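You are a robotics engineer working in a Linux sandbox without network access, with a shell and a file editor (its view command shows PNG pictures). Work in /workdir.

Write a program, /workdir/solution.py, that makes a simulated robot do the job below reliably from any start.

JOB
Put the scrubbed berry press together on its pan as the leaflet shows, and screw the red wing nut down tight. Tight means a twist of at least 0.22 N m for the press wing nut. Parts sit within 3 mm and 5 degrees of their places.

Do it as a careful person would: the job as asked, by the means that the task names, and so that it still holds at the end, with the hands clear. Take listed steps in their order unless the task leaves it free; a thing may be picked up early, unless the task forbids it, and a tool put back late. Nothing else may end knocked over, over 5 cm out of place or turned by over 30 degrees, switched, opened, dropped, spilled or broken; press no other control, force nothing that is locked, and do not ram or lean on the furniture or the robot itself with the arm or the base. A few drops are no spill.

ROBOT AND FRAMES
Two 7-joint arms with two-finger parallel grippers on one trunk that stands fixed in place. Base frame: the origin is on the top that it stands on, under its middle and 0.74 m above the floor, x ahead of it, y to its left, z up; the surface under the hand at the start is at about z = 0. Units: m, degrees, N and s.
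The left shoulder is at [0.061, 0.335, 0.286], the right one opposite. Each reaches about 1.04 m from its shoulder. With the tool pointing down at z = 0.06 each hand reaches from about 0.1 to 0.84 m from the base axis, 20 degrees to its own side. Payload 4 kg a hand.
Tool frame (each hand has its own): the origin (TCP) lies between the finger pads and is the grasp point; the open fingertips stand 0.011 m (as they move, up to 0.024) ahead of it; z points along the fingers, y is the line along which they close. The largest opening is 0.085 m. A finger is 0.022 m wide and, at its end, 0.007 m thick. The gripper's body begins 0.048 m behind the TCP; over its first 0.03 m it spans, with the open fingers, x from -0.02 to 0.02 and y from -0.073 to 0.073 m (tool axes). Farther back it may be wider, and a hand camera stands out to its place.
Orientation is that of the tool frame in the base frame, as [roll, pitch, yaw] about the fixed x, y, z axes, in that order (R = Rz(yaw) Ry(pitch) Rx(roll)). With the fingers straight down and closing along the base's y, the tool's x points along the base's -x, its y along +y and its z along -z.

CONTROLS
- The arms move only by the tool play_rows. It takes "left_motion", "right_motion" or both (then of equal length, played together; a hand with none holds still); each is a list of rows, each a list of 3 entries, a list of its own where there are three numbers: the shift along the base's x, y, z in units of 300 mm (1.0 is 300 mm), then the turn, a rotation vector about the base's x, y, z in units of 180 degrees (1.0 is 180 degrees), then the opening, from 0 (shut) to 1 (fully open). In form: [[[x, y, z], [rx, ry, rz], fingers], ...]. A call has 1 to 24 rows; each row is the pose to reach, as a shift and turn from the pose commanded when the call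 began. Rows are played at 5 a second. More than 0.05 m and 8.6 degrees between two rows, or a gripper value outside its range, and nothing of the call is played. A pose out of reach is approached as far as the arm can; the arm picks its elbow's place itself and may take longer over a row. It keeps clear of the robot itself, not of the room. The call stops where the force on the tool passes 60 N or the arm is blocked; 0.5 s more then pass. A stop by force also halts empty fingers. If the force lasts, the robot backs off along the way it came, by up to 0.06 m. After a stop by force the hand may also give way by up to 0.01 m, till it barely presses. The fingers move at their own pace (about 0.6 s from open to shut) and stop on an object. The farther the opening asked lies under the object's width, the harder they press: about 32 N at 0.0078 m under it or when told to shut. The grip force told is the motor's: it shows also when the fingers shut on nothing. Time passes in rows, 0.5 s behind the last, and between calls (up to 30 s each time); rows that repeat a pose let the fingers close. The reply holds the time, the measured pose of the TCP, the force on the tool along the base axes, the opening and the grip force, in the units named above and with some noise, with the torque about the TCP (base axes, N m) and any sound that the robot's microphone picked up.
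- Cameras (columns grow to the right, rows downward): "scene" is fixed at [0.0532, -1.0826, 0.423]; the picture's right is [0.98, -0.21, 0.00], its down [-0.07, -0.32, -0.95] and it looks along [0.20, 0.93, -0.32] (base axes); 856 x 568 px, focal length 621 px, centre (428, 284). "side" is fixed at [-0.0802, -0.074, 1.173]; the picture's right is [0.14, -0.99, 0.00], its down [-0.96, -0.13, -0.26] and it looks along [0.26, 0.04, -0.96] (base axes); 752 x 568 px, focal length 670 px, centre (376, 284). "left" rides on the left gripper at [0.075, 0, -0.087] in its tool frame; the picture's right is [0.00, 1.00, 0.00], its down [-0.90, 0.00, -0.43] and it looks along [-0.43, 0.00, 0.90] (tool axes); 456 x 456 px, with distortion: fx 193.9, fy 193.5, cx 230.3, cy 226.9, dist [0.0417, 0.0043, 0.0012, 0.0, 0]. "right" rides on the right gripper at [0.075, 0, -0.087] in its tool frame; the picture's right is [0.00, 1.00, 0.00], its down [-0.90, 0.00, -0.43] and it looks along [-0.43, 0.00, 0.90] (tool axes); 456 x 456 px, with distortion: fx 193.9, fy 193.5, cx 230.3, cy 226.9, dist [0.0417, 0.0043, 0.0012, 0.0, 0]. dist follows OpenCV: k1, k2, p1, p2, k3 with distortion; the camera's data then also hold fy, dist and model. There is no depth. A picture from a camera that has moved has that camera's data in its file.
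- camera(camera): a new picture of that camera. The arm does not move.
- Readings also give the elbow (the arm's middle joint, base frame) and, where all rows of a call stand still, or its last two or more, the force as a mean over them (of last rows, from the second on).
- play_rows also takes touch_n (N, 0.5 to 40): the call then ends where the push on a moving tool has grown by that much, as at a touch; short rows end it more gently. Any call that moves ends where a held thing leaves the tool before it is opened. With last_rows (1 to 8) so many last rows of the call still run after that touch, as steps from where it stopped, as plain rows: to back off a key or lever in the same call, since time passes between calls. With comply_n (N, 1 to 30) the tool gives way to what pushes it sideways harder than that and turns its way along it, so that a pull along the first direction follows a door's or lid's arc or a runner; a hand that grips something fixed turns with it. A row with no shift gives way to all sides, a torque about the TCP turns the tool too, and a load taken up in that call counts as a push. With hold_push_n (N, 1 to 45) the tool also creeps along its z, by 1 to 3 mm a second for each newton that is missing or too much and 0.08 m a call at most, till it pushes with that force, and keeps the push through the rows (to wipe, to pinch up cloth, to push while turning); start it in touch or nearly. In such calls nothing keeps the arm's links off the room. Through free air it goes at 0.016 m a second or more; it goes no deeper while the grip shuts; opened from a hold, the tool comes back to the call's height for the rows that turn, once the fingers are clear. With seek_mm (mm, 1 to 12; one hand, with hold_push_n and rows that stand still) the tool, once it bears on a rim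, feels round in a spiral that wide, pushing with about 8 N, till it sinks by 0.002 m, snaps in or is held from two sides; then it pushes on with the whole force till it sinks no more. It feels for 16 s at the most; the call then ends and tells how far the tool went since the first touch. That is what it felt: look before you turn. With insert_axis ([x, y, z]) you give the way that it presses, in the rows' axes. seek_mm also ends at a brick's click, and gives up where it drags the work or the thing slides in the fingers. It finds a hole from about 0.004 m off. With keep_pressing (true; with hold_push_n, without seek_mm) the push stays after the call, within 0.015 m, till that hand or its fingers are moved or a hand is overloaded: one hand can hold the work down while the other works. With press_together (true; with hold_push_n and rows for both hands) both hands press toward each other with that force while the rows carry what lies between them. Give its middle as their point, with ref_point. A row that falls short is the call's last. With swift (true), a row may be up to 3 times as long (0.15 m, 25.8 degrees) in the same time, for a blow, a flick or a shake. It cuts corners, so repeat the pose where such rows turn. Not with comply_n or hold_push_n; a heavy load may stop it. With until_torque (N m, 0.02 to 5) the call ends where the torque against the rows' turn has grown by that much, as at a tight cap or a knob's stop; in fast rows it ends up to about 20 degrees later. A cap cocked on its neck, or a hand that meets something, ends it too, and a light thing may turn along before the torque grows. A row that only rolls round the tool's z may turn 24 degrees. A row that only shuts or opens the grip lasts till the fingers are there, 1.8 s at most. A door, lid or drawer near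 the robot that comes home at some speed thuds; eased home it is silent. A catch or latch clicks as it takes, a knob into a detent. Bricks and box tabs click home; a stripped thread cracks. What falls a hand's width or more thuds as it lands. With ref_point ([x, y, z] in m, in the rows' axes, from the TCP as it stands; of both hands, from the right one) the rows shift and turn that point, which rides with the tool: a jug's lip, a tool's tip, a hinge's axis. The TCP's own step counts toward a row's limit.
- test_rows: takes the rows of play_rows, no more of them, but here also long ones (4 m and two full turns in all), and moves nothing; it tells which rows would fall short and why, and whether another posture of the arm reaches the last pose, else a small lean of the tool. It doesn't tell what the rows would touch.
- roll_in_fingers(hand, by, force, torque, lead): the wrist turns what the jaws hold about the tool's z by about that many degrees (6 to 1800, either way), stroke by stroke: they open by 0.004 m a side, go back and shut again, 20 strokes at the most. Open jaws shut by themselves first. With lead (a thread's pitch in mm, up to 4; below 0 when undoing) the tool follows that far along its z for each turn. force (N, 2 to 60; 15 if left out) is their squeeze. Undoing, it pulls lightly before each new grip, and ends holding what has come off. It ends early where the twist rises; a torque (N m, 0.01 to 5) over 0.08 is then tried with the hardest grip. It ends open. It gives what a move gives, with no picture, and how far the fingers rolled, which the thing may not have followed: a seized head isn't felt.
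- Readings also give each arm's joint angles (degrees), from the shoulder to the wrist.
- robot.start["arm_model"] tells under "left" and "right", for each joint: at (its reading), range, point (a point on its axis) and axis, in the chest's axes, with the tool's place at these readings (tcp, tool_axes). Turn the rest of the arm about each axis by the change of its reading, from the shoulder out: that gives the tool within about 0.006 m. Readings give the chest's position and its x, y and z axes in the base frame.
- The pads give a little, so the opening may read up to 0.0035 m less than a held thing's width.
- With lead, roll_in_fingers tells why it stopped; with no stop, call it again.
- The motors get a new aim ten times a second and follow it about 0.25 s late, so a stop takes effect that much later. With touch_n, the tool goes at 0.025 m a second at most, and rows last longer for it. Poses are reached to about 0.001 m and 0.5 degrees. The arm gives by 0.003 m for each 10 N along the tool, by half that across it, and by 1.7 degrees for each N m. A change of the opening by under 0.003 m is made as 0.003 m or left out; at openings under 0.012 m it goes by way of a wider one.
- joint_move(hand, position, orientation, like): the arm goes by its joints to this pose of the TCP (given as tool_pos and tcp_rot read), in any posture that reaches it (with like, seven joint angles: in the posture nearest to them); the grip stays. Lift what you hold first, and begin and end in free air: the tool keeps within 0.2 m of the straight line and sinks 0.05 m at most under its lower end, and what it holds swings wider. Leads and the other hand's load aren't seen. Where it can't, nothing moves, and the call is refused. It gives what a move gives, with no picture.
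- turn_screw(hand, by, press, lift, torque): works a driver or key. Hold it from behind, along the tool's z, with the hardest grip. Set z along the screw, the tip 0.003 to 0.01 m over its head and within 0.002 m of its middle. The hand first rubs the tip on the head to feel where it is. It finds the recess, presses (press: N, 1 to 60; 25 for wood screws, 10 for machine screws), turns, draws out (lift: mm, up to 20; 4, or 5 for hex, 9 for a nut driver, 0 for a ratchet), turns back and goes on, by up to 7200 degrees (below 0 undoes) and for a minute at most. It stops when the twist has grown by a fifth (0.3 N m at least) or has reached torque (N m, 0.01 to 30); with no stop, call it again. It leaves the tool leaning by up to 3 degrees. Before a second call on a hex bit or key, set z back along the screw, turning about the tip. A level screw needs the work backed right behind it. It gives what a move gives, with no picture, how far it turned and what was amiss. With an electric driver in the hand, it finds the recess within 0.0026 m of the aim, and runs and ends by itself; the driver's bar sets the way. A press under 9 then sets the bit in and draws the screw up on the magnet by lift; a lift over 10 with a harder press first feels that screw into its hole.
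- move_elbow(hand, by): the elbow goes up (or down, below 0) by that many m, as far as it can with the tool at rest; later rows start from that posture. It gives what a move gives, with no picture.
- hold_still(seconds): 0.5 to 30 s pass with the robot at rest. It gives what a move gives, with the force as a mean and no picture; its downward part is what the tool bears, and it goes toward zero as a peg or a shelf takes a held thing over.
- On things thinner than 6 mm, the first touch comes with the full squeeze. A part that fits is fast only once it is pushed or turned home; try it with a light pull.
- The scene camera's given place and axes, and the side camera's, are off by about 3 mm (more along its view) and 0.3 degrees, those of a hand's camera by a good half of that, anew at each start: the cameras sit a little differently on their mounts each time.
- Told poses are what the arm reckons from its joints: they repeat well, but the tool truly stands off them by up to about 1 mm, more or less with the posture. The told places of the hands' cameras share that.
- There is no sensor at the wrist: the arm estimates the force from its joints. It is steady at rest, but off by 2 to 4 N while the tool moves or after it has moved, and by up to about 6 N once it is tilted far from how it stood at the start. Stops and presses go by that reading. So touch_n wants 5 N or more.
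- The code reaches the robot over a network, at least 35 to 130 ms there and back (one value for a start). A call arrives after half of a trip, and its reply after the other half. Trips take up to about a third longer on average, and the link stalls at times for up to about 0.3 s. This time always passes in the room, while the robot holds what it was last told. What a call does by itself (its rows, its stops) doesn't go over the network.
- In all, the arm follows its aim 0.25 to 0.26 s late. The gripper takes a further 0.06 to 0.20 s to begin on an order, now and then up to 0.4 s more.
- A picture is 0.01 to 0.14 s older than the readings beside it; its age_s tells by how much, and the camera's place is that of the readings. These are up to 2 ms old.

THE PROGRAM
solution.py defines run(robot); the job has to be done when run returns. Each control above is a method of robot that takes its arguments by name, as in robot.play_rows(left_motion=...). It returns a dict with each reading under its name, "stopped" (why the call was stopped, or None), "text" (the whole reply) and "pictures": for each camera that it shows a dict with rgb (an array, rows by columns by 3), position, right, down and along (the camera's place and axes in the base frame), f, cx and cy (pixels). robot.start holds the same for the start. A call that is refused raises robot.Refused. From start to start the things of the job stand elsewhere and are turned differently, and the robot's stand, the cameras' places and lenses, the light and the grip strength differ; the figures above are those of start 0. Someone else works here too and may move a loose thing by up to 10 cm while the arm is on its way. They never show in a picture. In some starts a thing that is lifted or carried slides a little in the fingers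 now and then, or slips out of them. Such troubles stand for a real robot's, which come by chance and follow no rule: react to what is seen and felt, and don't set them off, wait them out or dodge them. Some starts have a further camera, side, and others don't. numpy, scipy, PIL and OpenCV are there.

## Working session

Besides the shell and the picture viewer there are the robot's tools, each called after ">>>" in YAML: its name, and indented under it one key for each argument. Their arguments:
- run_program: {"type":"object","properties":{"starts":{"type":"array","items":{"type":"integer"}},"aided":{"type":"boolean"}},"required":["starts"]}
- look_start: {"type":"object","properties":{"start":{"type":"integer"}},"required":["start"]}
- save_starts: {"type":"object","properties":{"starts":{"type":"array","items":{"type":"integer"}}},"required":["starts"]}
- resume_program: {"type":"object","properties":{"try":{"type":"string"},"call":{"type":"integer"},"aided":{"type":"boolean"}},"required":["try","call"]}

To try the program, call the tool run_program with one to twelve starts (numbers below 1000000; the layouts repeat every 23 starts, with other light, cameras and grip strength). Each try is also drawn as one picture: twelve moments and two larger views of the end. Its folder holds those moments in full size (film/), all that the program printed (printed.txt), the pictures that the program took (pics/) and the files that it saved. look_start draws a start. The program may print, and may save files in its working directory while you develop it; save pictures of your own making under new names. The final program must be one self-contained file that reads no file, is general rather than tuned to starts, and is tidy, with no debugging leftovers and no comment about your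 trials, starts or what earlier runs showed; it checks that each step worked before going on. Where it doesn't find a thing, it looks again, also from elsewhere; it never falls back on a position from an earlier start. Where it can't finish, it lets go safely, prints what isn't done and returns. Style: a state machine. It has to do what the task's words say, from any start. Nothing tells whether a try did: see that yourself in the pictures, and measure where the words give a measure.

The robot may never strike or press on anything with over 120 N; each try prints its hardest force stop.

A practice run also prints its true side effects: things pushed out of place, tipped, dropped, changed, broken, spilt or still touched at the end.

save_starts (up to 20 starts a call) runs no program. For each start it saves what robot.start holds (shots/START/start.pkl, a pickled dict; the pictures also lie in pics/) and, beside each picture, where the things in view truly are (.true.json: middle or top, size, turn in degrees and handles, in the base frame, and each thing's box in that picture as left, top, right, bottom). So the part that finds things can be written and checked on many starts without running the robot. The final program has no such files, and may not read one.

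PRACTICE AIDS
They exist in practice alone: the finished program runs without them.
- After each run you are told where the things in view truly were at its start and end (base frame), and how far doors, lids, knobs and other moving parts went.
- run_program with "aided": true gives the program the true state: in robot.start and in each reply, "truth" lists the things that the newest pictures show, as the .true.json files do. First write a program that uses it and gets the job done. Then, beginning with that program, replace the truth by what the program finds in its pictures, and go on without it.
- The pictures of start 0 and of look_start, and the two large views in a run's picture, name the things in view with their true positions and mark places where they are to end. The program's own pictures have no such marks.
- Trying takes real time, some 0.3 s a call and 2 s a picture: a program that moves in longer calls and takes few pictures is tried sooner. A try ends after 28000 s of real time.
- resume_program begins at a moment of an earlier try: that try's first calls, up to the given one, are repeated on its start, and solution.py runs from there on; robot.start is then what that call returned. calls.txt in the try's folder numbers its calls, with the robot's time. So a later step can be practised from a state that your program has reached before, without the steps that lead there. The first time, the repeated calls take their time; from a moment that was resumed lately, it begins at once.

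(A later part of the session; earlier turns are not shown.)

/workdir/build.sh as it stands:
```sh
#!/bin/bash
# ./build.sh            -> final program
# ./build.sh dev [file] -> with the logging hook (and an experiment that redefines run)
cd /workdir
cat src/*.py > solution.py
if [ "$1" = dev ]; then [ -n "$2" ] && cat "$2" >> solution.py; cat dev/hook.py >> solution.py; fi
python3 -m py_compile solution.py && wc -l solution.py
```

```bash
cd /workdir; sed -n 260,600p src/j_job.py; cat dev/hook.py
```

```text
        return length(errors[0, :3]) < 0.0025 and turned < 4

    # ------------------------------------------------------------ the states that find things

    def locate_pan(self):
        """Finds the pan, from where the hands are or else from higher up."""
        if self.setbacks:
            for arm in self.arms:
                roll = 60 * np.sign(arm.posture[6])
                arm.go(shift(z=min(0.05, 0.5 - arm.height)) @ arm.aim @ turn("z", roll))
                self.views.append(arm.look())
        pan = find_pan(self.views)
        if not pan:
            raise Setback("the pan was not found")
        self.world, self.views, self.setbacks = World(self.arms, pan), [], 0
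        return self.survey

    def survey(self):
        """Measures the pan with each hand's camera, and takes pictures of the whole bench."""
        world, pan_views = self.world, []
        centre = world.pan.pose[:3, 3]
        self.park(self.arms[1])
        for arm in self.arms:
            outward, near = heading(centre - arm.kinematics.shoulder) + 13 * self.setbacks * (-1) ** self.setbacks, []
            for swing, tilt, height in ((-110, 0, 0.33), (-40, 15, 0.4), (40, 0, 0.33), (110, 15, 0.4)):
                azimuth = outward + swing * arm.side
                eye = centre + apply(turn("z", azimuth), (0 if tilt else 0.06, 0, height))
                near += self.look_from([arm], eye, azimuth + np.array([-10, 0, 10]), [tilt])
            if len(near) < 3:
                raise Setback("the pan could not be seen from enough sides")
            self.pans[arm] = calibrate(arm.lens, world.pan, near)
            pan_views += near
            self.views += near + self.look_over_side(arm)
        turned = turn_to_outlet(self.pans[arm], pan_views)
        if turned is None:
            raise Setback("the pan's outlet was not found")
        self.pans = {arm: Body(PAN, pan.pose @ turned) for arm, pan in self.pans.items()}
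        world.pan, self.setbacks = self.pans[arm], 0
        return self.take_stock

    def take_stock(self):
        """Finds the leaflet, the rack and the loose parts in the pictures, after a setback in more of them."""
        world = self.world
        for arm in self.arms[::-1] if self.setbacks else ():
            self.views += self.look_over_side(arm)
        world.things, parts = [], []
        leaflet = find_leaflet(self.views, world.pan)
        if leaflet:
            world.furniture[-1] = leaflet
        elif self.setbacks < 2:
            raise Setback("the leaflet was not found")
        for kind in (FULL_RACK, PRESS_PLATE, NUT, COLLAR, SPACER, HOOP, DRAIN_PLATE, STRAINER):
            count = max(1, sum(seat.kind is kind for seat in SEATS))
            found = candidates(kind, self.views, world.pan.pose[:3, 3] + [0.04, 0, 0], (0.4, 0.6), world.occluders(), count)
            if len(found) < count:
                raise Setback(f"the {kind.name} was not found")
            if kind is FULL_RACK:
                self.rack = Body(RACK, found[0].pose)
                parts += [Part(STAVE.shape, self.rack.pose @ slot, STAVE) for slot in SLOTS]
            else:
                parts += [Part(kind.shape, body.pose, kind) for body in found]
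            world.things = [self.rack] + parts
        self.parts, self.views, self.setbacks = parts, [], 0
        return self.choose

    def other_place(self, arms, views):
        """Where to look for the lost part next: in turns where the whole bench looks most like it, and where it was."""
        task = self.task
        task.searched.append(task.foot)
        if len(task.searched) % 3 == 0:
            return task.searched[0]
        views = views + [view for arm in arms for view in self.look_over_side(arm)]
        bench = task.part.kind, views, self.world.pan.pose[:3, 3] + [0.04, 0, 0], (0.4, 0.6), self.world.occluders()
        places = [body.middle for body in candidates(*bench, 1)] + [cell for _, cell in itertools.islice(patches(*bench), 6)]
        return next((place for place in places if length(place - task.searched).min() > 0.03), task.part.pose[:3, 3])

    def search(self):
        """Looks for a part that may not be where it was thought to be: first nearby, then all over the bench."""
        task, part, kind, world = self.task, self.task.part, self.task.part.kind, self.world
        if part in world.things:
            world.things.remove(part)
        arms, others = sorted(self.arms, key=lambda arm: arm is not task.arm), world.occluders()
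        eyes = [apply(turn("z", 35 * self.setbacks + azimuth), (0.1, 0, 0.35)) for azimuth in range(0, 360, 90)]
        views = [view for eye in eyes for view in self.look_from(arms, task.foot * [1, 1, 0] + eye, tilts=[10])]
        found, in_slots = candidates(kind, views, task.foot, 0.16, others, 1), []
        if len(views) > 1:
            found.append(relocated(Body(part.shape, part.pose), views, others, 3 * bool(kind.period), 0.006))
        if len(views) > 1 and kind is STAVE:
            self.sight_rack(views)
            found += toppled(kind, views, task.foot, others)
            in_slots = [refined(Body(part.shape, slot @ lean), views, (0.0005, 0.0005, 0, 0.5, 0.5, 0.5), others, (2,))
                        for stave, slot in zip(self.racked(), self.rack.pose @ SLOTS) for lean in LEANS if not stave]
        body = likeliest(kind, found, views, others, in_slots)
        if not body:
            task.foot = self.other_place(arms, views)
            raise Setback(f"the {kind.name} was not found")
        part.pose = body.pose
        world.things.append(part)
        if kind is STAVE:
            self.sight_rack(views)
        if task.seat in SEATS[:-1] and self.is_seated(part, task.seat, views):
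            part.seat, self.setbacks = task.seat, 0
        return self.choose

    # ------------------------------------------------------------ the states that move a part

    def choose(self):
        """Plans the trip that fills the next seat, or else one that puts its part where it can be gripped anew.

        A part that leans goes first, since it may lean on the others.
        """
        if not self.open_seats:
            return self.finish
        seat, kind = self.open_seats[0], self.open_seats[0].kind
        loose = [part for part in self.parts if part.kind is kind and not part.seat]
        for parts in ([part for part in loose if part.leaning and part not in self.racked()], loose):
            task = self.best_task(self.picks(parts, kind.grips, (STRAIGHT, SLANTED)), lambda part: [seat])
            if not task:
                picks = self.picks(parts, kind.spare_grips + kind.grips, (STRAIGHT, SLANTED, FLAT))
                task = self.best_task(picks, self.standing_room) or self.best_task(picks, self.lying_room)
            if task:
                self.task = task
                self.setbacks += task.seat is not seat
                self.mishaps[task.part, task.arm, task.grip] += task.seat is not seat
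                return self.approach
        raise Setback(f"no grip on the {kind.name}")

    def approach(self):
        """Brings the open fingers about the part, looking at it on the way."""
        part, arm, way = self.task.part, self.task.arm, self.task.way
        self.travel(arm, way.top)
        hold, rise, views = inverse(part.pose) @ way.end, max(0.06, LOOK_HEIGHT - way.end[2, 3]), []
        arm.grip = FULL_OPENING
        arm.go(*way.between(1, rise), pause=1)
        for lower in (0.045, 0.0, 0.0):
            views.append(arm.look())
            if not self.sight(part, views):
                raise Setback(f"the {part.kind.name} is not where it was")
            if part.kind is HOOP and len(views) == 1:
                part.pose = turned_to_lugs(part, views, self.world.occluders(part))
            if length(difference(part.pose @ hold, way.end)[3:]) > 20:
                self.retreat()
                self.setbacks += 1
                return self.choose
            way.end, arm.grip = part.pose @ hold, self.task.grip.width + APPROACH_PLAY
            if rise > lower and arm.feel(way.at(rise), *way.between(rise, lower)):
                raise Setback(f"the hand met something on its way to the {part.kind.name}")
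            rise = lower
        if length(way.end[:3, 3] - arm.pose[:3, 3]) > 0.001:
            arm.aim = arm.pose
            arm.go(way.end, pause=1)
        return self.grasp

    def grasp(self):
        """Grips the part and lifts it. The pads square it up, save for shifts along them and a turn between them."""
        task, arm = self.task, self.task.arm
        arm.set_opening(0)
        if not task.gripped:
            raise Setback(f"the {task.part.kind.name} is not between the fingers")
        error = difference(inverse(task.way.end) @ arm.pose, np.eye(4)) * [1, 0, 1, 0, 1, 0]
        task.hold = inverse(task.part.pose) @ task.way.end @ nudged(np.eye(4), error)
        self.world.things.remove(task.part)
        arm.go(*task.way.between(0, 0.04), stride=0.01)
        arm.go(*task.way.between(0.04, 1))
        return self.carry

    def carry(self):
        """Brings the held part to just over its guide and lines it up."""
        task, arm, seat = self.task, self.task.arm, self.task.seat
        way = self.way_to_seat(arm, seat, task.grip, task.hold, arm.posture)
        if not way:
            raise Setback(f"no way to the seat of the {seat.kind.name}")
        task.way = way
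        self.travel(arm, way.top, np.vstack([hand_spheres(task.grip.width), task.part.spheres(task.hold)]))
        turned = heading((inverse(self.world.pan.pose @ seat.pose) @ way.end @ inverse(task.hold))[:2, 0])
        entry = seat.entry - seat.pose[2, 3]
        arm.go(way.at(entry + 0.04), pause=1)
        for rise in (entry + 0.018, entry + 0.008):
            way.end = self.measure().pose @ seat.pose @ turn("z", turned) @ task.hold
            arm.settle(way.at(rise), inverse(task.hold)[:3, 3])
        return self.insert

    def insert(self):
        """Lowers the part until it rests on its seat. Where it catches on a rim, it is tried a little to the side."""
        task, arm, way = self.task, self.task.arm, self.task.way
        place, entry = way.end @ inverse(task.hold), task.seat.entry - task.seat.pose[2, 3]
        for probe in apply(turn("z", heading(way.end[:2, 1]) + 90), PROBES):
            if probe.any():
                way.end = shift(*probe) @ place @ task.hold
                arm.rise_to(way.end[2, 3] + entry + 0.005)
                arm.settle(way.at(entry + 0.005), inverse(task.hold)[:3, 3])
            arm.sink_to(way.end[2, 3] + entry - 0.006, stride=0.0015)
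            if task.rise < entry - 0.004:
                arm.sink_to(way.end[2, 3] - 0.004)
            if task.rise > task.seat.short + SEATED_WITHIN:
                self.measure()
                way.end = shift(*probe) @ place @ task.hold
            if task.rise <= task.seat.short + SEATED_WITHIN:
                task.part.pose, task.hold = way.end @ inverse(task.hold), None
                task.foot = task.part.pose[:3, 3]
                self.world.things.append(task.part)
                return self.screw if task.seat is SEATS[-1] else self.release
        raise Setback(f"the {task.part.kind.name} did not go home")

    def release(self):
        task, arm = self.task, self.task.arm
        arm.set_opening(task.grip.width + RELEASE_PLAY)
        arm.go(shift(z=0.04) @ arm.aim, stride=0.01)
        arm.grip = min(task.grip.width + 0.03, FULL_OPENING)
        arm.go(shift(z=0.03) @ arm.aim, pause=1)
        return self.check

    def check(self):
        """Makes sure from a picture that the part has stayed where it was put."""
        task = self.task
        views = [task.arm.look()]
        seen = self.sight(task.part, views)
        task.arm.go(task.way.at(1))
        if task.seat not in SEATS:
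            return self.choose if seen else self.search
        if not seen or not self.is_seated(task.part, task.seat, views):
            raise Setback(f"the {task.part.kind.name} is not seen in its place")
        task.part.seat, self.setbacks = task.seat, 0
        return self.choose

    # ------------------------------------------------------------ the states that screw the nut down

    def screw(self):
        """Turns the nut by its hub for as far as the wrist can roll, or till it runs snug."""
        task, arm = self.task, self.task.arm
        task.strokes, task.torque = task.strokes + 1, 0.0
        if task.strokes > MOST_STROKES:
            raise Setback("the wing nut does not go down")
        stroke = max(arm.wrist_turn + 140, 0)
        if arm.twist(task.part.pose, -stroke, 4, hold_push_n=4, until_torque=SNUG_TORQUE):
            task.torque = SNUG_TORQUE
        return self.inspect_nut

    def tighten(self):
        """The hub would slip between the pads, so the fingers stay just clear of it and drive the wings."""
        task = self.task
        task.torque = 0.0
        if task.arm.twist(task.part.pose, -70, 1, until_torque=TIGHT_TORQUE) and abs(task.arm.torque[2]) > 0.4:
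            task.torque = TIGHT_TORQUE
        return self.inspect_nut

    def inspect_nut(self):
        """Lifts the hand off the nut and looks how that stands. A torque counts only once the nut is down."""
        task, arm, nut = self.task, self.task.arm, self.task.part
        arm.set_opening(task.grip.width + APPROACH_PLAY)
        arm.rise_to(task.way.end[2, 3] + 0.042)
        views, others, bottom = [arm.look()], self.world.occluders(nut), task.seat.pose[2, 3]
        poses = [shift(*nut.pose[:2, 3], bottom + 0.006) @ turn("z", angle) for angle in range(0, NUT.period, 5)]
        found = best_placement(nut.shape, poses, (0, 0.008), 0.002, views, others, turn("x", 90)[:3, :3])
        found = refined(found, views, (0, 0, 0.003, 0, 0, 3), others)
        if support(found, views, others)[0] < NUT.sure:
            arm.twist(nut.pose, -30 * np.sign(arm.wrist_turn), 7)
            raise Setback("the wing nut is not seen on the spindle")
        nut.pose = found.pose
        if nut.pose[2, 3] > bottom + SEATED_WITHIN:
            task.torque = 0.0
        if task.torque < TIGHT_TORQUE:
            return self.regrip
        nut.seat = task.seat
        arm.rise_to(HOVER)
        return self.choose

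    def regrip(self):
        """Rolls the wrist back and brings the fingers about the nut's hub again."""
        task, arm, nut = self.task, self.task.arm, self.task.part
        back = 70 - arm.wrist_turn
        back += wrapped(heading(nut.pose[:2, 0]) - heading(arm.pose[:2, 0]) - back, NUT.period)
        arm.twist(nut.pose, back, 7)
        goal = min(nut.pose @ NUT.turns @ NUT.grips[0].pose, key=lambda pose: length(difference(pose, arm.pose)[3:]))
        if arm.feel(shift(z=0.025) @ goal, goal):
            raise Setback("the hand met something on its way to the wing nut")
        arm.set_opening(task.grip.width + 0.004 if task.torque else 0)
        return self.tighten if task.torque else self.screw

    # ------------------------------------------------------------ the states for trouble, and the last ones

    def holds_part(self):
        return bool(self.task) and self.task.hold is not None and self.task.gripped

    def recover(self):
        """Takes the hand up into free air, and goes on from what it still holds."""
        task, arm = self.task, self.task.arm
        if task.strokes:
            return self.inspect_nut
        task.setbacks += 1
        self.mishaps[task.part, arm, task.grip] += 1
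        if self.holds_part():
            self.retreat()
            return self.put_aside if task.setbacks > 1 else self.carry
        if task.hold is not None:
            task.foot = (arm.pose @ inverse(task.hold))[:3, 3]
            task.part.pose, task.hold = task.way.end @ inverse(task.hold), None
        if arm.grip == 0:
            arm.set_opening(task.grip.width + RELEASE_PLAY)
        self.retreat()
        return self.choose if task.part.seat else self.search

    def put_aside(self):
        """Sends the held part to a free place instead of its seat."""
        task = self.task
        for seats in (self.standing_room(task.part), self.lying_room(task.part)):
            ways = [(self.way_to_seat(task.arm, seat, task.grip, task.hold, task.arm.posture), seat)
                    for seat in seats if not np.allclose(seat.pose, task.seat.pose)]
            ways = [(way.cost, seat) for way, seat in ways if way]
            if ways:
                task.seat = min(ways, key=first)[1]
                break
        return self.carry

    def finish(self):
        """Sets down what the hand may still hold, clears the hand away and tells how things stand."""
        with suppress(Setback):
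            if self.holds_part():
                self.retreat()
                self.put_aside()
                self.carry()
        with suppress(Setback):
            if self.holds_part():
                self.task.arm.sink_to(0.02)
            if self.active:
                self.active.set_opening(self.active.opening + RELEASE_PLAY)
                self.active.rise_to(HOVER)
                self.park(self.active)
        left = ", ".join(f"{count} x {name}" for name, count in Counter(seat.kind.name for seat in self.open_seats).items())
        print(f"Not done. Not in place: {left}." if left else "The press is put together and its wing nut is tight.")


def run(robot):
    Job(robot).run()


# ---- dev hook
import pickle as _pickle, time as _time, traceback as _tb
np.set_printoptions(precision=4, suppress=True, linewidth=220)
_L = {'r': {}, 'n': 0, 'sup': None}
def _wrap(owner, name, after=None, before=None):
    f = owner[name] if isinstance(owner, dict) else getattr(owner, name, None)
    if f is None: return
    def g(*a, **k):
        b = before(*a, **k) if before else None
        out = f(*a, **k)
        if after: after(b, out, *a, **k)
        return out
    g.__name__ = name
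    if isinstance(owner, dict): owner[name] = g
    else: setattr(owner, name, g)
def _mm(v): return np.round(np.array(v) * 1e3, 1).tolist()
def _truth(body):
    T = _L['r'].get('truth')
    if not T: return None
    t = min(T, key=lambda t: length(np.array(t['centre']) - body.middle))
    return t if length(np.array(t['centre']) - body.middle) < 0.03 else None
def _err(body, R=np.eye(3)):
    t = _truth(body)
    return ('err', _mm((body.middle - t['centre']) @ R), 'tilt', t['tilt']) if t else ()
def _sight(b, out, job, part, *a, **k):
    print('@%d sight' % _L['n'], part.kind.name, out, np.round(_L['sup'], 2).tolist(), _mm((part.pose - b)[:2, 3]), *_err(part, part.pose[:3, :3] if part.kind is STAVE else np.eye(3)))
def _inhand(b, out, body, view, *a, **k):
    print('@%d inhand' % _L['n'], _mm((body.pose - out.pose)[2, 3]), *_err(out, np.column_stack([unit(view.tool[:3, 0] * [1, 1, 0]), view.tool[:3, 1], UP])))
def _measure(b, out, job):
    print('      pan', _mm((out.pose - job.pans[job.task.arm].pose)[:3, 3]))
def _choose(b, out, job):
    t = job.task
    if t and out and out.__name__ == 'approach':
        print('@%d CHOOSE' % _L['n'], t.part.kind.name, SEATS.index(t.seat) if t.seat in SEATS else 'ASIDE', t.arm.hand, 'grip', (t.part.kind.grips + t.part.kind.spare_grips).index(t.grip), 'course', t.way.course[0, 0], 'tilt', round(angle_between(t.part.pose[:3, 2], UP)), 'to tilt', round(angle_between(t.seat.pose[:3, 2], UP)), 'cost', round(t.way.cost, 1), _mm(t.part.pose[:2, 3]), 'cpu', round(_time.process_time()))
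def _nut(b, out, job):
    t = job.task
    print('@%d nut' % _L['n'], t.strokes, 'torque', t.torque, 'z', _mm(t.part.pose[2, 3] - t.seat.pose[2, 3]), 'lag', round(wrapped(heading(t.part.pose[:2, 0]) - heading(t.arm.pose[:2, 0]), 180)), np.round(_L['sup'], 2).tolist(), 'q7', round(np.degrees(t.arm.posture[6])))
def _release(job):
    print('@%d release' % _L['n'], job.task.part.kind.name, 'off', _mm(job.task.arm.pose[:3, 3] - job.task.way.end[:3, 3]))
def _cands(b, out, kind, *a, **k):
    print('@%d found' % _L['n'], kind.name, [np.round(c.pose[:2, 3], 3).tolist() for c in out])
def _search(b, out, job):
    p = job.task.part
    print('@%d search' % _L['n'], p.kind.name, _mm(p.middle), 'tilt', round(angle_between(p.pose[:3, 2], UP)), *_err(p))
def _likeliest(b, out, kind, bodies, views, others, fav=()):
    print('@%d likeliest' % _L['n'], sorted({(round(float(s), 2), n, round(angle_between(b.pose[:3, 2], UP))) for b in [*bodies, *fav] for s, n in [support(b, views, others)]})[::-1][:5])
def _swung(b, out, body, view, *a):
    print('@%d swung' % _L['n'], np.round(difference(out.pose, body.pose).reshape(2, 3) @ view.tool[:3, :3] * [[1e3], [1]], 1).ravel().tolist(), 'sup', round(support(out, [view])[0], 2), 'tilt', round(angle_between(out.pose[:3, 2], UP), 1), *_err(out))
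def _rise(arm, h, *a, **k):
    if h < 0.3 and _tb.extract_stack()[-3].name == 'insert': print('@%d PROBE' % _L['n'], round(arm.height, 4))
def _snapshot(job, what, n):
    w, t = job.world, job.task
    if not w or not job.parts: return None
    return dict(what=what, n=n, parts=[(p.kind.name, p.pose.copy(), SEATS.index(p.seat) if p.seat else None, p in w.things) for p in job.parts],
                rack=job.rack.pose.copy(), pan=w.pan.pose, pans=[job.pans[a].pose for a in job.arms], leaf=w.furniture[-1].pose if w.furniture[-1].shape is LEAFLET else None,
                lens=[(a.lens.mount, a.lens.cast) for a in job.arms], q=[a.posture for a in job.arms], opening=[a.opening for a in job.arms], active=job.active and job.arms.index(job.active), setbacks=job.setbacks,
                task=t and dict(part=job.parts.index(t.part), arm=job.arms.index(t.arm), foot=t.foot.copy(), seat=t.seat.pose, grip=(t.grip.pose, t.grip.width), end=t.way.end, course=t.way.course, top=t.way.top, hold=t.hold))
def _snap(what):
    def before(job):
        with open('snap.pkl', 'ab') as f: _pickle.dump(_snapshot(job, what, _L['n']), f)
    return before
if 'Job' in globals():
    for _w in ('choose', 'search', 'approach', 'carry'): _wrap(Job, _w, None, _snap(_w))
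    _wrap(globals(), 'support', lambda b, out, *a, **k: _L.update(sup=out))
    _wrap(Job, 'search', _search); _wrap(globals(), 'likeliest', _likeliest); _wrap(globals(), 'swung', _swung)
    _wrap(globals(), 'slid', _inhand); _wrap(globals(), 'candidates', _cands)
    _wrap(Job, 'sight', _sight, lambda job, part, *a, **k: part.pose.copy()); _wrap(Job, 'measure', _measure); _wrap(Job, 'choose', _choose)
    _wrap(Job, 'inspect_nut', _nut); _wrap(Job, 'release', None, _release); _wrap(Arm, 'rise_to', None, _rise)
class _Logged:
    def __init__(s, robot):
        s.robot, s.start, s.Refused, s.n = robot, robot.start, robot.Refused, 0
        s.f = open('log.pkl', 'wb'); _pickle.dump(('start', {}, robot.start), s.f); s.t0 = _time.time()
    def __getattr__(s, name):
        def call(**kw):
            s.n += 1; t = _time.time()
            try:
                r = getattr(s.robot, name)(**kw)
            except s.robot.Refused as e:
                _pickle.dump((name, kw, str(e)), s.f); print('   #%d' % s.n, name, 'REFUSED', e); raise
            _pickle.dump((name, kw, r), s.f); s.f.flush(); _L['r'] = r; _L['n'] = s.n
            h = kw.get('hand') or kw.get('camera') or ('left' if 'left_motion' in kw else 'right')
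            o = {k: v for k, v in kw.items() if not k.endswith('motion') and k not in ('hand', 'position', 'orientation')}
            if 'like' in o: o['like'] = np.round(o['like']).astype(int).tolist()
            if h + '_tool_pos' in r:
                known = set(s.start) | {'truth'}
                extra = {k: v for k, v in r.items() if k not in known and 'mean' not in k and 'joints allow' not in k}
                print('   #%d %.1fs(%d)' % (s.n, r['time_s'], _time.time() - s.t0), name[:5], h[0], len(kw.get(h + '_motion', '')), o or '', r[h + '_tool_pos'], r[h + '_tcp_rot'], 'F', r[h + '_wrist_force'], 'T', r[h + '_ft_torque'],
                      'w', r[h + '_gripper_width'], r[h + '_grip_force'], 'q', np.round(r[h + '_joint angles']).astype(int).tolist(), r['stopped'] or '', extra or '', list(r['pictures']) or '')
            else:
                print('   #%d' % s.n, name, o, '' if name == 'camera' else r['text'][:300])
            return r
        return call
_run = run
def run(robot):
    try:
        _run(_Logged(robot))
    except Exception:
        print(_tb.format_exc())
    print('cpu', _time.process_time())
    print('\n' * 3000)
```

```bash
cd /workdir; mkdir -p v/src_019; cp src/*.py v/src_019/; ./build.sh dev
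```

```text
2034 solution.py
```

>>> run_program:
  starts: [19,20,21,22,23,24,25,28,30,31,35,36]
  aided: true

```text
start 19: the program ran to its end; ended at 1316 s after 709 calls; force stops 0; side effects: none; picture: runs/019_start19/film.png
truly, at the start (base frame, m): outlet strainer middle [0.198, 0.075, 0.018], turned -39.0 degrees; drain plate middle [0.089, -0.121, 0.01], turned 27.0 degrees; wooden press plate middle [0.227, -0.278, 0.015], turned -161.0 degrees; spacer block middle [0.626, -0.143, 0.011], turned 163.0 degrees; spacer block middle [0.493, 0.006, 0.011], turned 169.0 degrees; spacer block middle [0.128, 0.168, 0.011], turned 176.0 degrees; thrust collar middle [0.41, -0.187, 0.005], turned -94.0 degrees; oak stave middle [0.189, 0.444, 0.054], turned -91.0 degrees; oak stave middle [0.235, 0.443, 0.054], turned -91.0 degrees; oak stave middle [0.281, 0.442, 0.054], turned -91.0 degrees; oak stave middle [0.327, 0.441, 0.054], turned -91.0 degrees; oak stave middle [0.188, 0.378, 0.054], turned -91.0 degrees; oak stave middle [0.234, 0.377, 0.054], turned -91.0 degrees; oak stave middle [0.28, 0.376, 0.054], turned -91.0 degrees; oak stave middle [0.326, 0.375, 0.054], turned -91.0 degrees; basket hoop middle [0.274, 0.598, 0.022], turned -79.0 degrees
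truly, at the end (base frame, m): outlet strainer middle [0.225, 0.176, 0.061], turned 111.0 degrees; drain plate middle [0.315, 0.176, 0.065], turned -41.0 degrees; wooden press plate middle [0.315, 0.175, 0.074], turned -176.0 degrees; spacer block middle [0.315, 0.175, 0.144], turned -130.0 degrees; spacer block middle [0.315, 0.176, 0.1], turned -162.0 degrees; spacer block middle [0.316, 0.175, 0.122], turned 164.0 degrees; thrust collar middle [0.315, 0.174, 0.16], turned -154.0 degrees; oak stave middle [0.316, 0.231, 0.103], turned -180.0 degrees; oak stave middle [0.354, 0.214, 0.103], turned 135.0 degrees; oak stave middle [0.371, 0.175, 0.103], turned -90.0 degrees; oak stave middle [0.355, 0.136, 0.103], turned -135.0 degrees; oak stave middle [0.275, 0.215, 0.103], turned -135.0 degrees; oak stave middle [0.259, 0.175, 0.103], turned -90.0 degrees; oak stave middle [0.275, 0.135, 0.103], turned -45.0 degrees; oak stave middle [0.315, 0.118, 0.103], turned 0.0 degrees; basket hoop middle [0.314, 0.175, 0.155], turned 90.0 degrees

start 20: the program ran to its end; ended at 1361 s after 694 calls; force stops 0; side effects: none; picture: runs/019_start20/film.png
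truly, at the start (base frame, m): outlet strainer middle [0.256, -0.198, 0.018], turned 45.0 degrees; drain plate middle [0.149, -0.038, 0.01], turned -16.0 degrees; wooden press plate middle [0.162, -0.182, 0.015], turned -162.0 degrees; spacer block middle [0.28, -0.032, 0.011], turned 119.0 degrees; spacer block middle [0.427, -0.004, 0.011], turned 65.0 degrees; spacer block middle [0.387, -0.215, 0.011], turned 126.0 degrees; thrust collar middle [0.53, -0.123, 0.005], turned 131.0 degrees; oak stave middle [0.272, 0.402, 0.054], turned -94.0 degrees; oak stave middle [0.317, 0.399, 0.054], turned -94.0 degrees; oak stave middle [0.363, 0.396, 0.054], turned -94.0 degrees; oak stave middle [0.409, 0.392, 0.054], turned -94.0 degrees; oak stave middle [0.267, 0.336, 0.054], turned -94.0 degrees; oak stave middle [0.313, 0.333, 0.054], turned -94.0 degrees; oak stave middle [0.359, 0.33, 0.054], turned -94.0 degrees; oak stave middle [0.405, 0.327, 0.054], turned -94.0 degrees; basket hoop middle [0.418, 0.62, 0.022], turned -35.0 degrees
truly, at the end (base frame, m): outlet strainer middle [0.225, 0.176, 0.061], turned -150.0 degrees; drain plate middle [0.314, 0.175, 0.065], turned -61.0 degrees; wooden press plate middle [0.315, 0.176, 0.074], turned 153.0 degrees; spacer block middle [0.316, 0.175, 0.122], turned 89.0 degrees; spacer block middle [0.316, 0.175, 0.1], turned 64.0 degrees; spacer block middle [0.315, 0.175, 0.144], turned 141.0 degrees; thrust collar middle [0.316, 0.175, 0.16], turned 162.0 degrees; oak stave middle [0.276, 0.215, 0.103], turned -135.0 degrees; oak stave middle [0.315, 0.231, 0.103], turned -180.0 degrees; oak stave middle [0.355, 0.214, 0.103], turned 135.0 degrees; oak stave middle [0.371, 0.175, 0.103], turned -90.0 degrees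; oak stave middle [0.259, 0.175, 0.103], turned -90.0 degrees; oak stave middle [0.275, 0.136, 0.103], turned -45.0 degrees; oak stave middle [0.315, 0.119, 0.103], turned -180.0 degrees; oak stave middle [0.355, 0.135, 0.103], turned -135.0 degrees; basket hoop middle [0.316, 0.174, 0.155], turned -90.0 degrees

start 21: the program ran to its end; ended at 1310 s after 675 calls; force stops 0; side effects: none; picture: runs/019_start21/film.png
truly, at the start (base frame, m): outlet strainer middle [0.107, 0.034, 0.018], turned 107.0 degrees; drain plate middle [0.357, -0.386, 0.01], turned 130.0 degrees; wooden press plate middle [0.163, -0.216, 0.015], turned -157.0 degrees; spacer block middle [0.206, -0.418, 0.011], turned -140.0 degrees; spacer block middle [0.605, -0.365, 0.011], turned -148.0 degrees; spacer block middle [0.152, -0.081, 0.011], turned 28.0 degrees; thrust collar middle [0.356, -0.21, 0.005], turned 109.0 degrees; oak stave middle [0.282, 0.314, 0.054], turned -86.0 degrees; oak stave middle [0.328, 0.318, 0.054], turned -86.0 degrees; oak stave middle [0.374, 0.321, 0.054], turned -86.0 degrees; oak stave middle [0.42, 0.325, 0.054], turned -86.0 degrees; oak stave middle [0.287, 0.248, 0.054], turned -86.0 degrees; oak stave middle [0.333, 0.252, 0.054], turned -86.0 degrees; oak stave middle [0.379, 0.255, 0.054], turned -86.0 degrees; oak stave middle [0.425, 0.259, 0.054], turned -86.0 degrees; basket hoop middle [0.425, 0.46, 0.022], turned -161.0 degrees
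truly, at the end (base frame, m): outlet strainer middle [0.224, 0.025, 0.061], turned -79.0 degrees; drain plate middle [0.315, 0.025, 0.065], turned 171.0 degrees; wooden press plate middle [0.316, 0.024, 0.074], turned 138.0 degrees; spacer block middle [0.314, 0.025, 0.122], turned -124.0 degrees; spacer block middle [0.315, 0.024, 0.1], turned -74.0 degrees; spacer block middle [0.315, 0.025, 0.144], turned -47.0 degrees; thrust collar middle [0.314, 0.024, 0.16], turned 95.0 degrees; oak stave middle [0.276, 0.064, 0.103], turned 45.0 degrees; oak stave middle [0.315, 0.081, 0.103], turned 0.0 degrees; oak stave middle [0.355, 0.064, 0.103], turned 135.0 degrees; oak stave middle [0.371, 0.025, 0.103], turned -90.0 degrees; oak stave middle [0.259, 0.025, 0.103], turned -90.0 degrees; oak stave middle [0.275, -0.015, 0.103], turned -45.0 degrees; oak stave middle [0.315, -0.031, 0.103], turned 0.0 degrees; oak stave middle [0.354, -0.015, 0.103], turned -135.0 degrees; basket hoop middle [0.314, 0.024, 0.155], turned 90.0 degrees

start 22: the program ran to its end; ended at 1348 s after 708 calls; force stops 0; side effects: none; picture: runs/019_start22/film.png
truly, at the start (base frame, m): outlet strainer middle [0.456, -0.147, 0.018], turned -159.0 degrees; drain plate middle [0.158, -0.241, 0.01], turned 89.0 degrees; wooden press plate middle [0.176, -0.472, 0.015], turned -118.0 degrees; spacer block middle [0.333, -0.435, 0.011], turned -159.0 degrees; spacer block middle [0.213, -0.339, 0.011], turned -119.0 degrees; spacer block middle [0.386, -0.219, 0.011], turned -174.0 degrees; thrust collar middle [0.339, -0.323, 0.005], turned -115.0 degrees; oak stave middle [0.135, 0.111, 0.054], turned -66.0 degrees; oak stave middle [0.177, 0.129,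 0.054], turned -66.0 degrees; oak stave middle [0.219, 0.148, 0.054], turned -66.0 degrees; oak stave middle [0.261, 0.166, 0.054], turned -66.0 degrees; oak stave middle [0.161, 0.05, 0.054], turned -66.0 degrees; oak stave middle [0.203, 0.069, 0.054], turned -66.0 degrees; oak stave middle [0.245, 0.087, 0.054], turned -66.0 degrees; oak stave middle [0.288, 0.105, 0.054], turned -66.0 degrees; basket hoop middle [0.372, 0.341, 0.022], turned -11.0 degrees
truly, at the end (base frame, m): outlet strainer middle [0.224, -0.075, 0.061], turned 80.0 degrees; drain plate middle [0.314, -0.075, 0.065], turned 44.0 degrees; wooden press plate middle [0.315, -0.075, 0.074], turned -57.0 degrees; spacer block middle [0.315, -0.075, 0.122], turned -100.0 degrees; spacer block middle [0.315, -0.076, 0.144], turned -119.0 degrees; spacer block middle [0.314, -0.075, 0.1], turned -144.0 degrees; thrust collar middle [0.315, -0.075, 0.16], turned -71.0 degrees; oak stave middle [0.355, -0.114, 0.103], turned -135.0 degrees; oak stave middle [0.354, -0.036, 0.103], turned -45.0 degrees; oak stave middle [0.315, -0.019, 0.103], turned 0.0 degrees; oak stave middle [0.275, -0.035, 0.103], turned -135.0 degrees; oak stave middle [0.275, -0.115, 0.103], turned -45.0 degrees; oak stave middle [0.259, -0.075, 0.103], turned -90.0 degrees; oak stave middle [0.371, -0.075, 0.103], turned -90.0 degrees; oak stave middle [0.315, -0.132, 0.103], turned 180.0 degrees; basket hoop middle [0.315, -0.075, 0.155], turned -90.0 degrees

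start 23: the program ran to its end; ended at 1521 s after 771 calls; force stops 0; side effects: none; picture: runs/019_start23/film.png
truly, at the start (base frame, m): outlet strainer middle [0.116, -0.115, 0.018], turned -11.0 degrees; drain plate middle [0.23, -0.389, 0.01], turned -20.0 degrees; wooden press plate middle [0.192, -0.564, 0.015], turned 39.0 degrees; spacer block middle [0.468, -0.235, 0.011], turned -9.0 degrees; spacer block middle [0.437, -0.318, 0.011], turned -116.0 degrees; spacer block middle [0.349, -0.556, 0.011], turned -2.0 degrees; thrust collar middle [0.143, -0.203, 0.005], turned 23.0 degrees; oak stave middle [0.197, 0.141, 0.054], turned -98.0 degrees; oak stave middle [0.243, 0.135, 0.054], turned -98.0 degrees; oak stave middle [0.288, 0.128, 0.054], turned -98.0 degrees; oak stave middle [0.334, 0.122, 0.054], turned -98.0 degrees; oak stave middle [0.188, 0.076, 0.054], turned -98.0 degrees; oak stave middle [0.234, 0.069, 0.054], turned -98.0 degrees; oak stave middle [0.279, 0.063, 0.054], turned -98.0 degrees; oak stave middle [0.325, 0.057, 0.054], turned -98.0 degrees; basket hoop middle [0.286, 0.307, 0.022], turned -79.0 degrees
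truly, at the end (base frame, m): outlet strainer middle [0.224, -0.125, 0.061], turned 145.0 degrees; drain plate middle [0.314, -0.125, 0.065], turned -25.0 degrees; wooden press plate middle [0.314, -0.125, 0.074], turned 179.0 degrees; spacer block middle [0.315, -0.124, 0.144], turned 22.0 degrees; spacer block middle [0.314, -0.125, 0.122], turned -78.0 degrees; spacer block middle [0.314, -0.125, 0.1], turned 75.0 degrees; thrust collar middle [0.316, -0.125, 0.16], turned 67.0 degrees; oak stave middle [0.355, -0.085, 0.103], turned -45.0 degrees; oak stave middle [0.371, -0.125, 0.103], turned -90.0 degrees; oak stave middle [0.315, -0.069, 0.103], turned -180.0 degrees; oak stave middle [0.276, -0.085, 0.103], turned -135.0 degrees; oak stave middle [0.315, -0.181, 0.103], turned -180.0 degrees; oak stave middle [0.354, -0.165, 0.103], turned -135.0 degrees; oak stave middle [0.275, -0.165, 0.103], turned 135.0 degrees; oak stave middle [0.259, -0.125, 0.103], turned -90.0 degrees; basket hoop middle [0.315, -0.124, 0.155], turned 90.0 degrees

start 24: the program ran to its end; ended at 1481 s after 752 calls; force stops 0; side effects: none; picture: runs/019_start24/film.png
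truly, at the start (base frame, m): outlet strainer middle [0.199, -0.27, 0.018], turned 151.0 degrees; drain plate middle [0.257, -0.413, 0.01], turned -34.0 degrees; wooden press plate middle [0.227, -0.573, 0.015], turned -120.0 degrees; spacer block middle [0.497, -0.352, 0.011], turned 105.0 degrees; spacer block middle [0.441, -0.19, 0.011], turned -91.0 degrees; spacer block middle [0.332, -0.292, 0.011], turned 60.0 degrees; thrust collar middle [0.581, -0.35, 0.005], turned -69.0 degrees; oak stave middle [0.124, 0.108, 0.054], turned -91.0 degrees; oak stave middle [0.17, 0.107, 0.054], turned -91.0 degrees; oak stave middle [0.216, 0.107, 0.054], turned -91.0 degrees; oak stave middle [0.262, 0.106, 0.054], turned -91.0 degrees; oak stave middle [0.123, 0.042, 0.054], turned -91.0 degrees; oak stave middle [0.169, 0.041, 0.054], turned -91.0 degrees; oak stave middle [0.215, 0.041, 0.054], turned -91.0 degrees; oak stave middle [0.261, 0.04, 0.054], turned -91.0 degrees; basket hoop middle [0.367, 0.343, 0.022], turned -69.0 degrees
truly, at the end (base frame, m): outlet strainer middle [0.225, -0.126, 0.061], turned -58.0 degrees; drain plate middle [0.314, -0.126, 0.065], turned -46.0 degrees; wooden press plate middle [0.315, -0.125, 0.074], turned 0.0 degrees; spacer block middle [0.315, -0.125, 0.122], turned 174.0 degrees; spacer block middle [0.315, -0.124, 0.144], turned -61.0 degrees; spacer block middle [0.314, -0.125, 0.1], turned 90.0 degrees; thrust collar middle [0.314, -0.125, 0.16], turned 10.0 degrees; oak stave middle [0.355, -0.165, 0.103], turned -135.0 degrees; oak stave middle [0.354, -0.086, 0.103], turned 135.0 degrees; oak stave middle [0.371, -0.125, 0.103], turned -90.0 degrees; oak stave middle [0.315, -0.069, 0.103], turned 180.0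 degrees; oak stave middle [0.275, -0.086, 0.103], turned -135.0 degrees; oak stave middle [0.275, -0.165, 0.103], turned 135.0 degrees; oak stave middle [0.315, -0.181, 0.103], turned 180.0 degrees; oak stave middle [0.259, -0.125, 0.103], turned 90.0 degrees; basket hoop middle [0.314, -0.125, 0.155], turned 90.0 degrees

start 25: the program ran to its end; ended at 1396 s after 701 calls; force stops 0; side effects: none; picture: runs/019_start25/film.png
truly, at the start (base frame, m): outlet strainer middle [0.128, 0.281, 0.018], turned 106.0 degrees; drain plate middle [0.203, -0.095, 0.01], turned -122.0 degrees; wooden press plate middle [0.3, -0.234, 0.015], turned -75.0 degrees; spacer block middle [0.142, 0.027, 0.011], turned -55.0 degrees; spacer block middle [0.321, -0.111, 0.011], turned -97.0 degrees; spacer block middle [0.337, 0.007, 0.011], turned -22.0 degrees; thrust collar middle [0.13, -0.217, 0.005], turned 25.0 degrees; oak stave middle [0.311, 0.389, 0.054], turned -89.0 degrees; oak stave middle [0.357, 0.389, 0.054], turned -89.0 degrees; oak stave middle [0.403, 0.39, 0.054], turned -89.0 degrees; oak stave middle [0.449, 0.391, 0.054], turned -89.0 degrees; oak stave middle [0.312, 0.323, 0.054], turned -89.0 degrees; oak stave middle [0.358, 0.323, 0.054], turned -89.0 degrees; oak stave middle [0.404, 0.324, 0.054], turned -89.0 degrees; oak stave middle [0.45, 0.325, 0.054], turned -89.0 degrees; basket hoop middle [0.345, 0.598, 0.022], turned 132.0 degrees
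truly, at the end (base frame, m): outlet strainer middle [0.225, 0.175, 0.061], turned -14.0 degrees; drain plate middle [0.315, 0.174, 0.065], turned -167.0 degrees; wooden press plate middle [0.315, 0.175, 0.074], turned -60.0 degrees; spacer block middle [0.314, 0.175, 0.122], turned -85.0 degrees; spacer block middle [0.315, 0.174, 0.144], turned -112.0 degrees; spacer block middle [0.314, 0.174, 0.1], turned -37.0 degrees; thrust collar middle [0.315, 0.175, 0.16], turned 28.0 degrees; oak stave middle [0.276, 0.215, 0.103], turned -135.0 degrees; oak stave middle [0.315, 0.231, 0.103], turned 180.0 degrees; oak stave middle [0.355, 0.214, 0.103], turned 135.0 degrees; oak stave middle [0.355, 0.135, 0.103], turned -135.0 degrees; oak stave middle [0.259, 0.175, 0.103], turned -90.0 degrees; oak stave middle [0.275, 0.135, 0.103], turned -45.0 degrees; oak stave middle [0.315, 0.119, 0.103], turned -1.0 degrees; oak stave middle [0.371, 0.175, 0.103], turned -90.0 degrees; basket hoop middle [0.316, 0.175, 0.155], turned 90.0 degrees

start 28: the program ran to its end; ended at 1283 s after 672 calls; force stops 0; side effects: none; picture: runs/019_start28/film.png
truly, at the start (base frame, m): outlet strainer middle [0.477, 0.058, 0.018], turned 63.0 degrees; drain plate middle [0.06, -0.195, 0.01], turned 84.0 degrees; wooden press plate middle [0.369, -0.35, 0.015], turned 43.0 degrees; spacer block middle [0.333, -0.186, 0.011], turned -112.0 degrees; spacer block middle [0.189, 0.001, 0.011], turned -167.0 degrees; spacer block middle [0.229, -0.1, 0.011], turned -180.0 degrees; thrust collar middle [0.418, -0.113, 0.005], turned 163.0 degrees; oak stave middle [0.334, 0.313, 0.054], turned -92.0 degrees; oak stave middle [0.38, 0.312, 0.054], turned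 -92.0 degrees; oak stave middle [0.426, 0.31, 0.054], turned -92.0 degrees; oak stave middle [0.472, 0.309, 0.054], turned -92.0 degrees; oak stave middle [0.332, 0.247, 0.054], turned -92.0 degrees; oak stave middle [0.378, 0.246, 0.054], turned -92.0 degrees; oak stave middle [0.424, 0.244, 0.054], turned -92.0 degrees; oak stave middle [0.47, 0.243, 0.054], turned -92.0 degrees; basket hoop middle [0.207, 0.549, 0.022], turned 119.0 degrees
truly, at the end (base frame, m): outlet strainer middle [0.224, 0.075, 0.061], turned -73.0 degrees; drain plate middle [0.314, 0.075, 0.065], turned -8.0 degrees; wooden press plate middle [0.315, 0.075, 0.074], turned 73.0 degrees; spacer block middle [0.315, 0.074, 0.1], turned -98.0 degrees; spacer block middle [0.315, 0.075, 0.144], turned -136.0 degrees; spacer block middle [0.315, 0.075, 0.122], turned 165.0 degrees; thrust collar middle [0.314, 0.075, 0.16], turned 162.0 degrees; oak stave middle [0.275, 0.114, 0.103], turned -135.0 degrees; oak stave middle [0.355, 0.114, 0.103], turned -45.0 degrees; oak stave middle [0.355, 0.035, 0.103], turned -135.0 degrees; oak stave middle [0.315, 0.019, 0.103], turned 180.0 degrees; oak stave middle [0.315, 0.131, 0.103], turned -180.0 degrees; oak stave middle [0.371, 0.074, 0.103], turned -90.0 degrees; oak stave middle [0.275, 0.035, 0.103], turned 135.0 degrees; oak stave middle [0.259, 0.075, 0.103], turned -90.0 degrees; basket hoop middle [0.315, 0.075, 0.155], turned 90.0 degrees

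start 30: the program ran to its end; ended at 794 s after 455 calls; force stops 0; side effects: none; picture: runs/019_start30/film.png
truly, at the start (base frame, m): outlet strainer middle [0.279, -0.235, 0.018], turned 163.0 degrees; drain plate middle [0.139, -0.195, 0.01], turned -56.0 degrees; wooden press plate middle [0.141, -0.473, 0.015], turned 91.0 degrees; spacer block middle [0.154, 0.072, 0.011], turned -96.0 degrees; spacer block middle [0.443, -0.183, 0.011], turned -56.0 degrees; spacer block middle [0.464, -0.361, 0.011], turned -25.0 degrees; thrust collar middle [0.252, -0.313, 0.005], turned -139.0 degrees; oak stave middle [0.295, 0.123, 0.054], turned -83.0 degrees; oak stave middle [0.341, 0.129, 0.054], turned -83.0 degrees; oak stave middle [0.387, 0.134, 0.054], turned -83.0 degrees; oak stave middle [0.432, 0.14, 0.054], turned -83.0 degrees; oak stave middle [0.303, 0.058, 0.054], turned -83.0 degrees; oak stave middle [0.349, 0.063, 0.054], turned -83.0 degrees; oak stave middle [0.395, 0.069, 0.054], turned -83.0 degrees; oak stave middle [0.44, 0.074, 0.054], turned -83.0 degrees; basket hoop middle [0.327, 0.388, 0.022], turned 71.0 degrees
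truly, at the end (base frame, m): outlet strainer middle [0.225, -0.075, 0.061], turned -62.0 degrees; drain plate middle [0.316, -0.075, 0.065], turned -38.0 degrees; wooden press plate middle [0.316, -0.074, 0.074], turned -120.0 degrees; spacer block middle [0.314, -0.076, 0.122], turned -126.0 degrees; spacer block middle [0.315, -0.076, 0.144], turned -26.0 degrees; spacer block middle [0.315, -0.074, 0.1], turned 20.0 degrees; thrust collar middle [0.252, -0.313, 0.005], turned -139.0 degrees; oak stave middle [0.315, -0.131, 0.103], turned 180.0 degrees; oak stave middle [0.276, -0.114, 0.103], turned -45.0 degrees; oak stave middle [0.354, -0.035, 0.103], turned -45.0 degrees; oak stave middle [0.315, -0.019, 0.103], turned 0.0 degrees; oak stave middle [0.303, 0.057, 0.054], turned -83.0 degrees; oak stave middle [0.371, -0.075, 0.103], turned -90.0 degrees; oak stave middle [0.354, -0.115, 0.103], turned -135.0 degrees; oak stave middle [0.259, -0.075, 0.103], turned -90.0 degrees; basket hoop middle [0.327, 0.388, 0.022], turned 71.0 degrees

start 31: the program ran to its end; ended at 1488 s after 760 calls; force stops 0; side effects: none; picture: runs/019_start31/film.png
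truly, at the start (base frame, m): outlet strainer middle [0.201, -0.152, 0.018], turned 162.0 degrees; drain plate middle [0.162, -0.048, 0.01], turned 39.0 degrees; wooden press plate middle [0.352, -0.438, 0.015], turned 174.0 degrees; spacer block middle [0.47, -0.109, 0.011], turned 51.0 degrees; spacer block middle [0.521, -0.234, 0.011], turned 150.0 degrees; spacer block middle [0.428, 0.069, 0.011], turned 55.0 degrees; thrust collar middle [0.409, -0.286, 0.005], turned 8.0 degrees; oak stave middle [0.135, 0.254, 0.054], turned -89.0 degrees; oak stave middle [0.181, 0.255, 0.054], turned -89.0 degrees; oak stave middle [0.227, 0.256, 0.054], turned -89.0 degrees; oak stave middle [0.273, 0.257, 0.054], turned -89.0 degrees; oak stave middle [0.136, 0.188, 0.054], turned -89.0 degrees; oak stave middle [0.182, 0.189, 0.054], turned -89.0 degrees; oak stave middle [0.228, 0.19, 0.054], turned -89.0 degrees; oak stave middle [0.274, 0.191, 0.054], turned -89.0 degrees; basket hoop middle [0.434, 0.348, 0.022], turned -116.0 degrees
truly, at the end (base frame, m): outlet strainer middle [0.225, -0.025, 0.061], turned -63.0 degrees; drain plate middle [0.315, -0.026, 0.065], turned 54.0 degrees; wooden press plate middle [0.315, -0.025, 0.074], turned 144.0 degrees; spacer block middle [0.314, -0.025, 0.144], turned 72.0 degrees; spacer block middle [0.315, -0.025, 0.1], turned 106.0 degrees; spacer block middle [0.315, -0.026, 0.122], turned 42.0 degrees; thrust collar middle [0.314, -0.026, 0.16], turned -7.0 degrees; oak stave middle [0.275, 0.015, 0.103], turned 44.0 degrees; oak stave middle [0.355, 0.015, 0.103], turned -45.0 degrees; oak stave middle [0.355, -0.064, 0.103], turned -135.0 degrees; oak stave middle [0.371, -0.025, 0.103], turned -90.0 degrees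; oak stave middle [0.315, 0.031, 0.103], turned 180.0 degrees; oak stave middle [0.259, -0.025, 0.103], turned -91.0 degrees; oak stave middle [0.275, -0.065, 0.103], turned -46.0 degrees; oak stave middle [0.315, -0.081, 0.103], turned -180.0 degrees; basket hoop middle [0.315, -0.026, 0.155], turned 90.0 degrees

start 35: the program ran to its end; ended at 736 s after 402 calls; force stops 0; side effects: none; picture: runs/019_start35/film.png
truly, at the start (base frame, m): outlet strainer middle [0.17, -0.156, 0.018], turned -106.0 degrees; drain plate middle [0.341, -0.305, 0.01], turned 123.0 degrees; wooden press plate middle [0.245, -0.466, 0.015], turned 77.0 degrees; spacer block middle [0.441, -0.115, 0.011], turned 179.0 degrees; spacer block middle [0.1, -0.043, 0.011], turned 57.0 degrees; spacer block middle [0.219, -0.307, 0.011], turned -22.0 degrees; thrust collar middle [0.521, -0.474, 0.005], turned 132.0 degrees; oak stave middle [0.263, 0.222, 0.054], turned -117.0 degrees; oak stave middle [0.304, 0.201, 0.054], turned -117.0 degrees; oak stave middle [0.345, 0.18, 0.054], turned -117.0 degrees; oak stave middle [0.386, 0.16, 0.054], turned -117.0 degrees; oak stave middle [0.233, 0.163, 0.054], turned -117.0 degrees; oak stave middle [0.274, 0.142, 0.054], turned -117.0 degrees; oak stave middle [0.315, 0.121, 0.054], turned -117.0 degrees; oak stave middle [0.356, 0.101, 0.054], turned -117.0 degrees; basket hoop middle [0.271, 0.424, 0.022], turned 56.0 degrees
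truly, at the end (base frame, m): outlet strainer middle [0.224, -0.025, 0.061], turned 29.0 degrees; drain plate middle [0.315, -0.025, 0.065], turned 112.0 degrees; wooden press plate middle [0.315, -0.025, 0.074], turned 47.0 degrees; spacer block middle [0.315, -0.025, 0.122], turned -166.0 degrees; spacer block middle [0.314, -0.025, 0.144], turned 12.0 degrees; spacer block middle [0.316, -0.025, 0.1], turned -22.0 degrees; thrust collar middle [0.521, -0.474, 0.005], turned 132.0 degrees; oak stave middle [0.371, -0.025, 0.103], turned -90.0 degrees; oak stave middle [0.355, -0.064, 0.103], turned -135.0 degrees; oak stave middle [0.315, 0.03, 0.103], turned -180.0 degrees; oak stave middle [0.355, 0.015, 0.103], turned -45.0 degrees; oak stave middle [0.315, -0.081, 0.103], turned 180.0 degrees; oak stave middle [0.275, -0.065, 0.103], turned -45.0 degrees; oak stave middle [0.259, -0.025, 0.103], turned -90.0 degrees; oak stave middle [0.356, 0.101, 0.054], turned -117.0 degrees; basket hoop middle [0.271, 0.424, 0.022], turned 56.0 degrees

start 36: the program ran to its end; ended at 1259 s after 677 calls; force stops 0; side effects: none; picture: runs/019_start36/film.png
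truly, at the start (base frame, m): outlet strainer middle [0.306, -0.182, 0.018], turned 107.0 degrees; drain plate middle [0.112, -0.042, 0.01], turned 174.0 degrees; wooden press plate middle [0.45, -0.373, 0.015], turned 157.0 degrees; spacer block middle [0.444, -0.016, 0.011], turned -30.0 degrees; spacer block middle [0.365, -0.251, 0.011], turned 69.0 degrees; spacer block middle [0.535, -0.183, 0.011], turned -177.0 degrees; thrust collar middle [0.459, -0.172, 0.005], turned -4.0 degrees; oak stave middle [0.222, 0.337, 0.054], turned -99.0 degrees; oak stave middle [0.267, 0.33, 0.054], turned -99.0 degrees; oak stave middle [0.312, 0.322, 0.054], turned -99.0 degrees; oak stave middle [0.358, 0.315, 0.054], turned -99.0 degrees; oak stave middle [0.211, 0.272, 0.054], turned -99.0 degrees; oak stave middle [0.257, 0.265, 0.054], turned -99.0 degrees; oak stave middle [0.302, 0.257, 0.054], turned -99.0 degrees; oak stave middle [0.347, 0.25, 0.054], turned -99.0 degrees; basket hoop middle [0.254, 0.488, 0.022], turned -21.0 degrees
truly, at the end (base frame, m): outlet strainer middle [0.225, 0.076, 0.061], turned -73.0 degrees; drain plate middle [0.315, 0.076, 0.065], turned 137.0 degrees; wooden press plate middle [0.315, 0.075, 0.074], turned -143.0 degrees; spacer block middle [0.315, 0.075, 0.144], turned 0.0 degrees; spacer block middle [0.315, 0.076, 0.122], turned 85.0 degrees; spacer block middle [0.315, 0.076, 0.1], turned -133.0 degrees; thrust collar middle [0.315, 0.075, 0.16], turned 41.0 degrees; oak stave middle [0.276, 0.115, 0.103], turned -135.0 degrees; oak stave middle [0.315, 0.131, 0.103], turned 180.0 degrees; oak stave middle [0.315, 0.019, 0.103], turned -180.0 degrees; oak stave middle [0.355, 0.114, 0.103], turned -45.0 degrees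; oak stave middle [0.259, 0.075, 0.103], turned -90.0 degrees; oak stave middle [0.276, 0.035, 0.103], turned -45.0 degrees; oak stave middle [0.355, 0.035, 0.103], turned -135.0 degrees; oak stave middle [0.371, 0.074, 0.103], turned -90.0 degrees; basket hoop middle [0.316, 0.076, 0.155], turned -90.0 degrees
```

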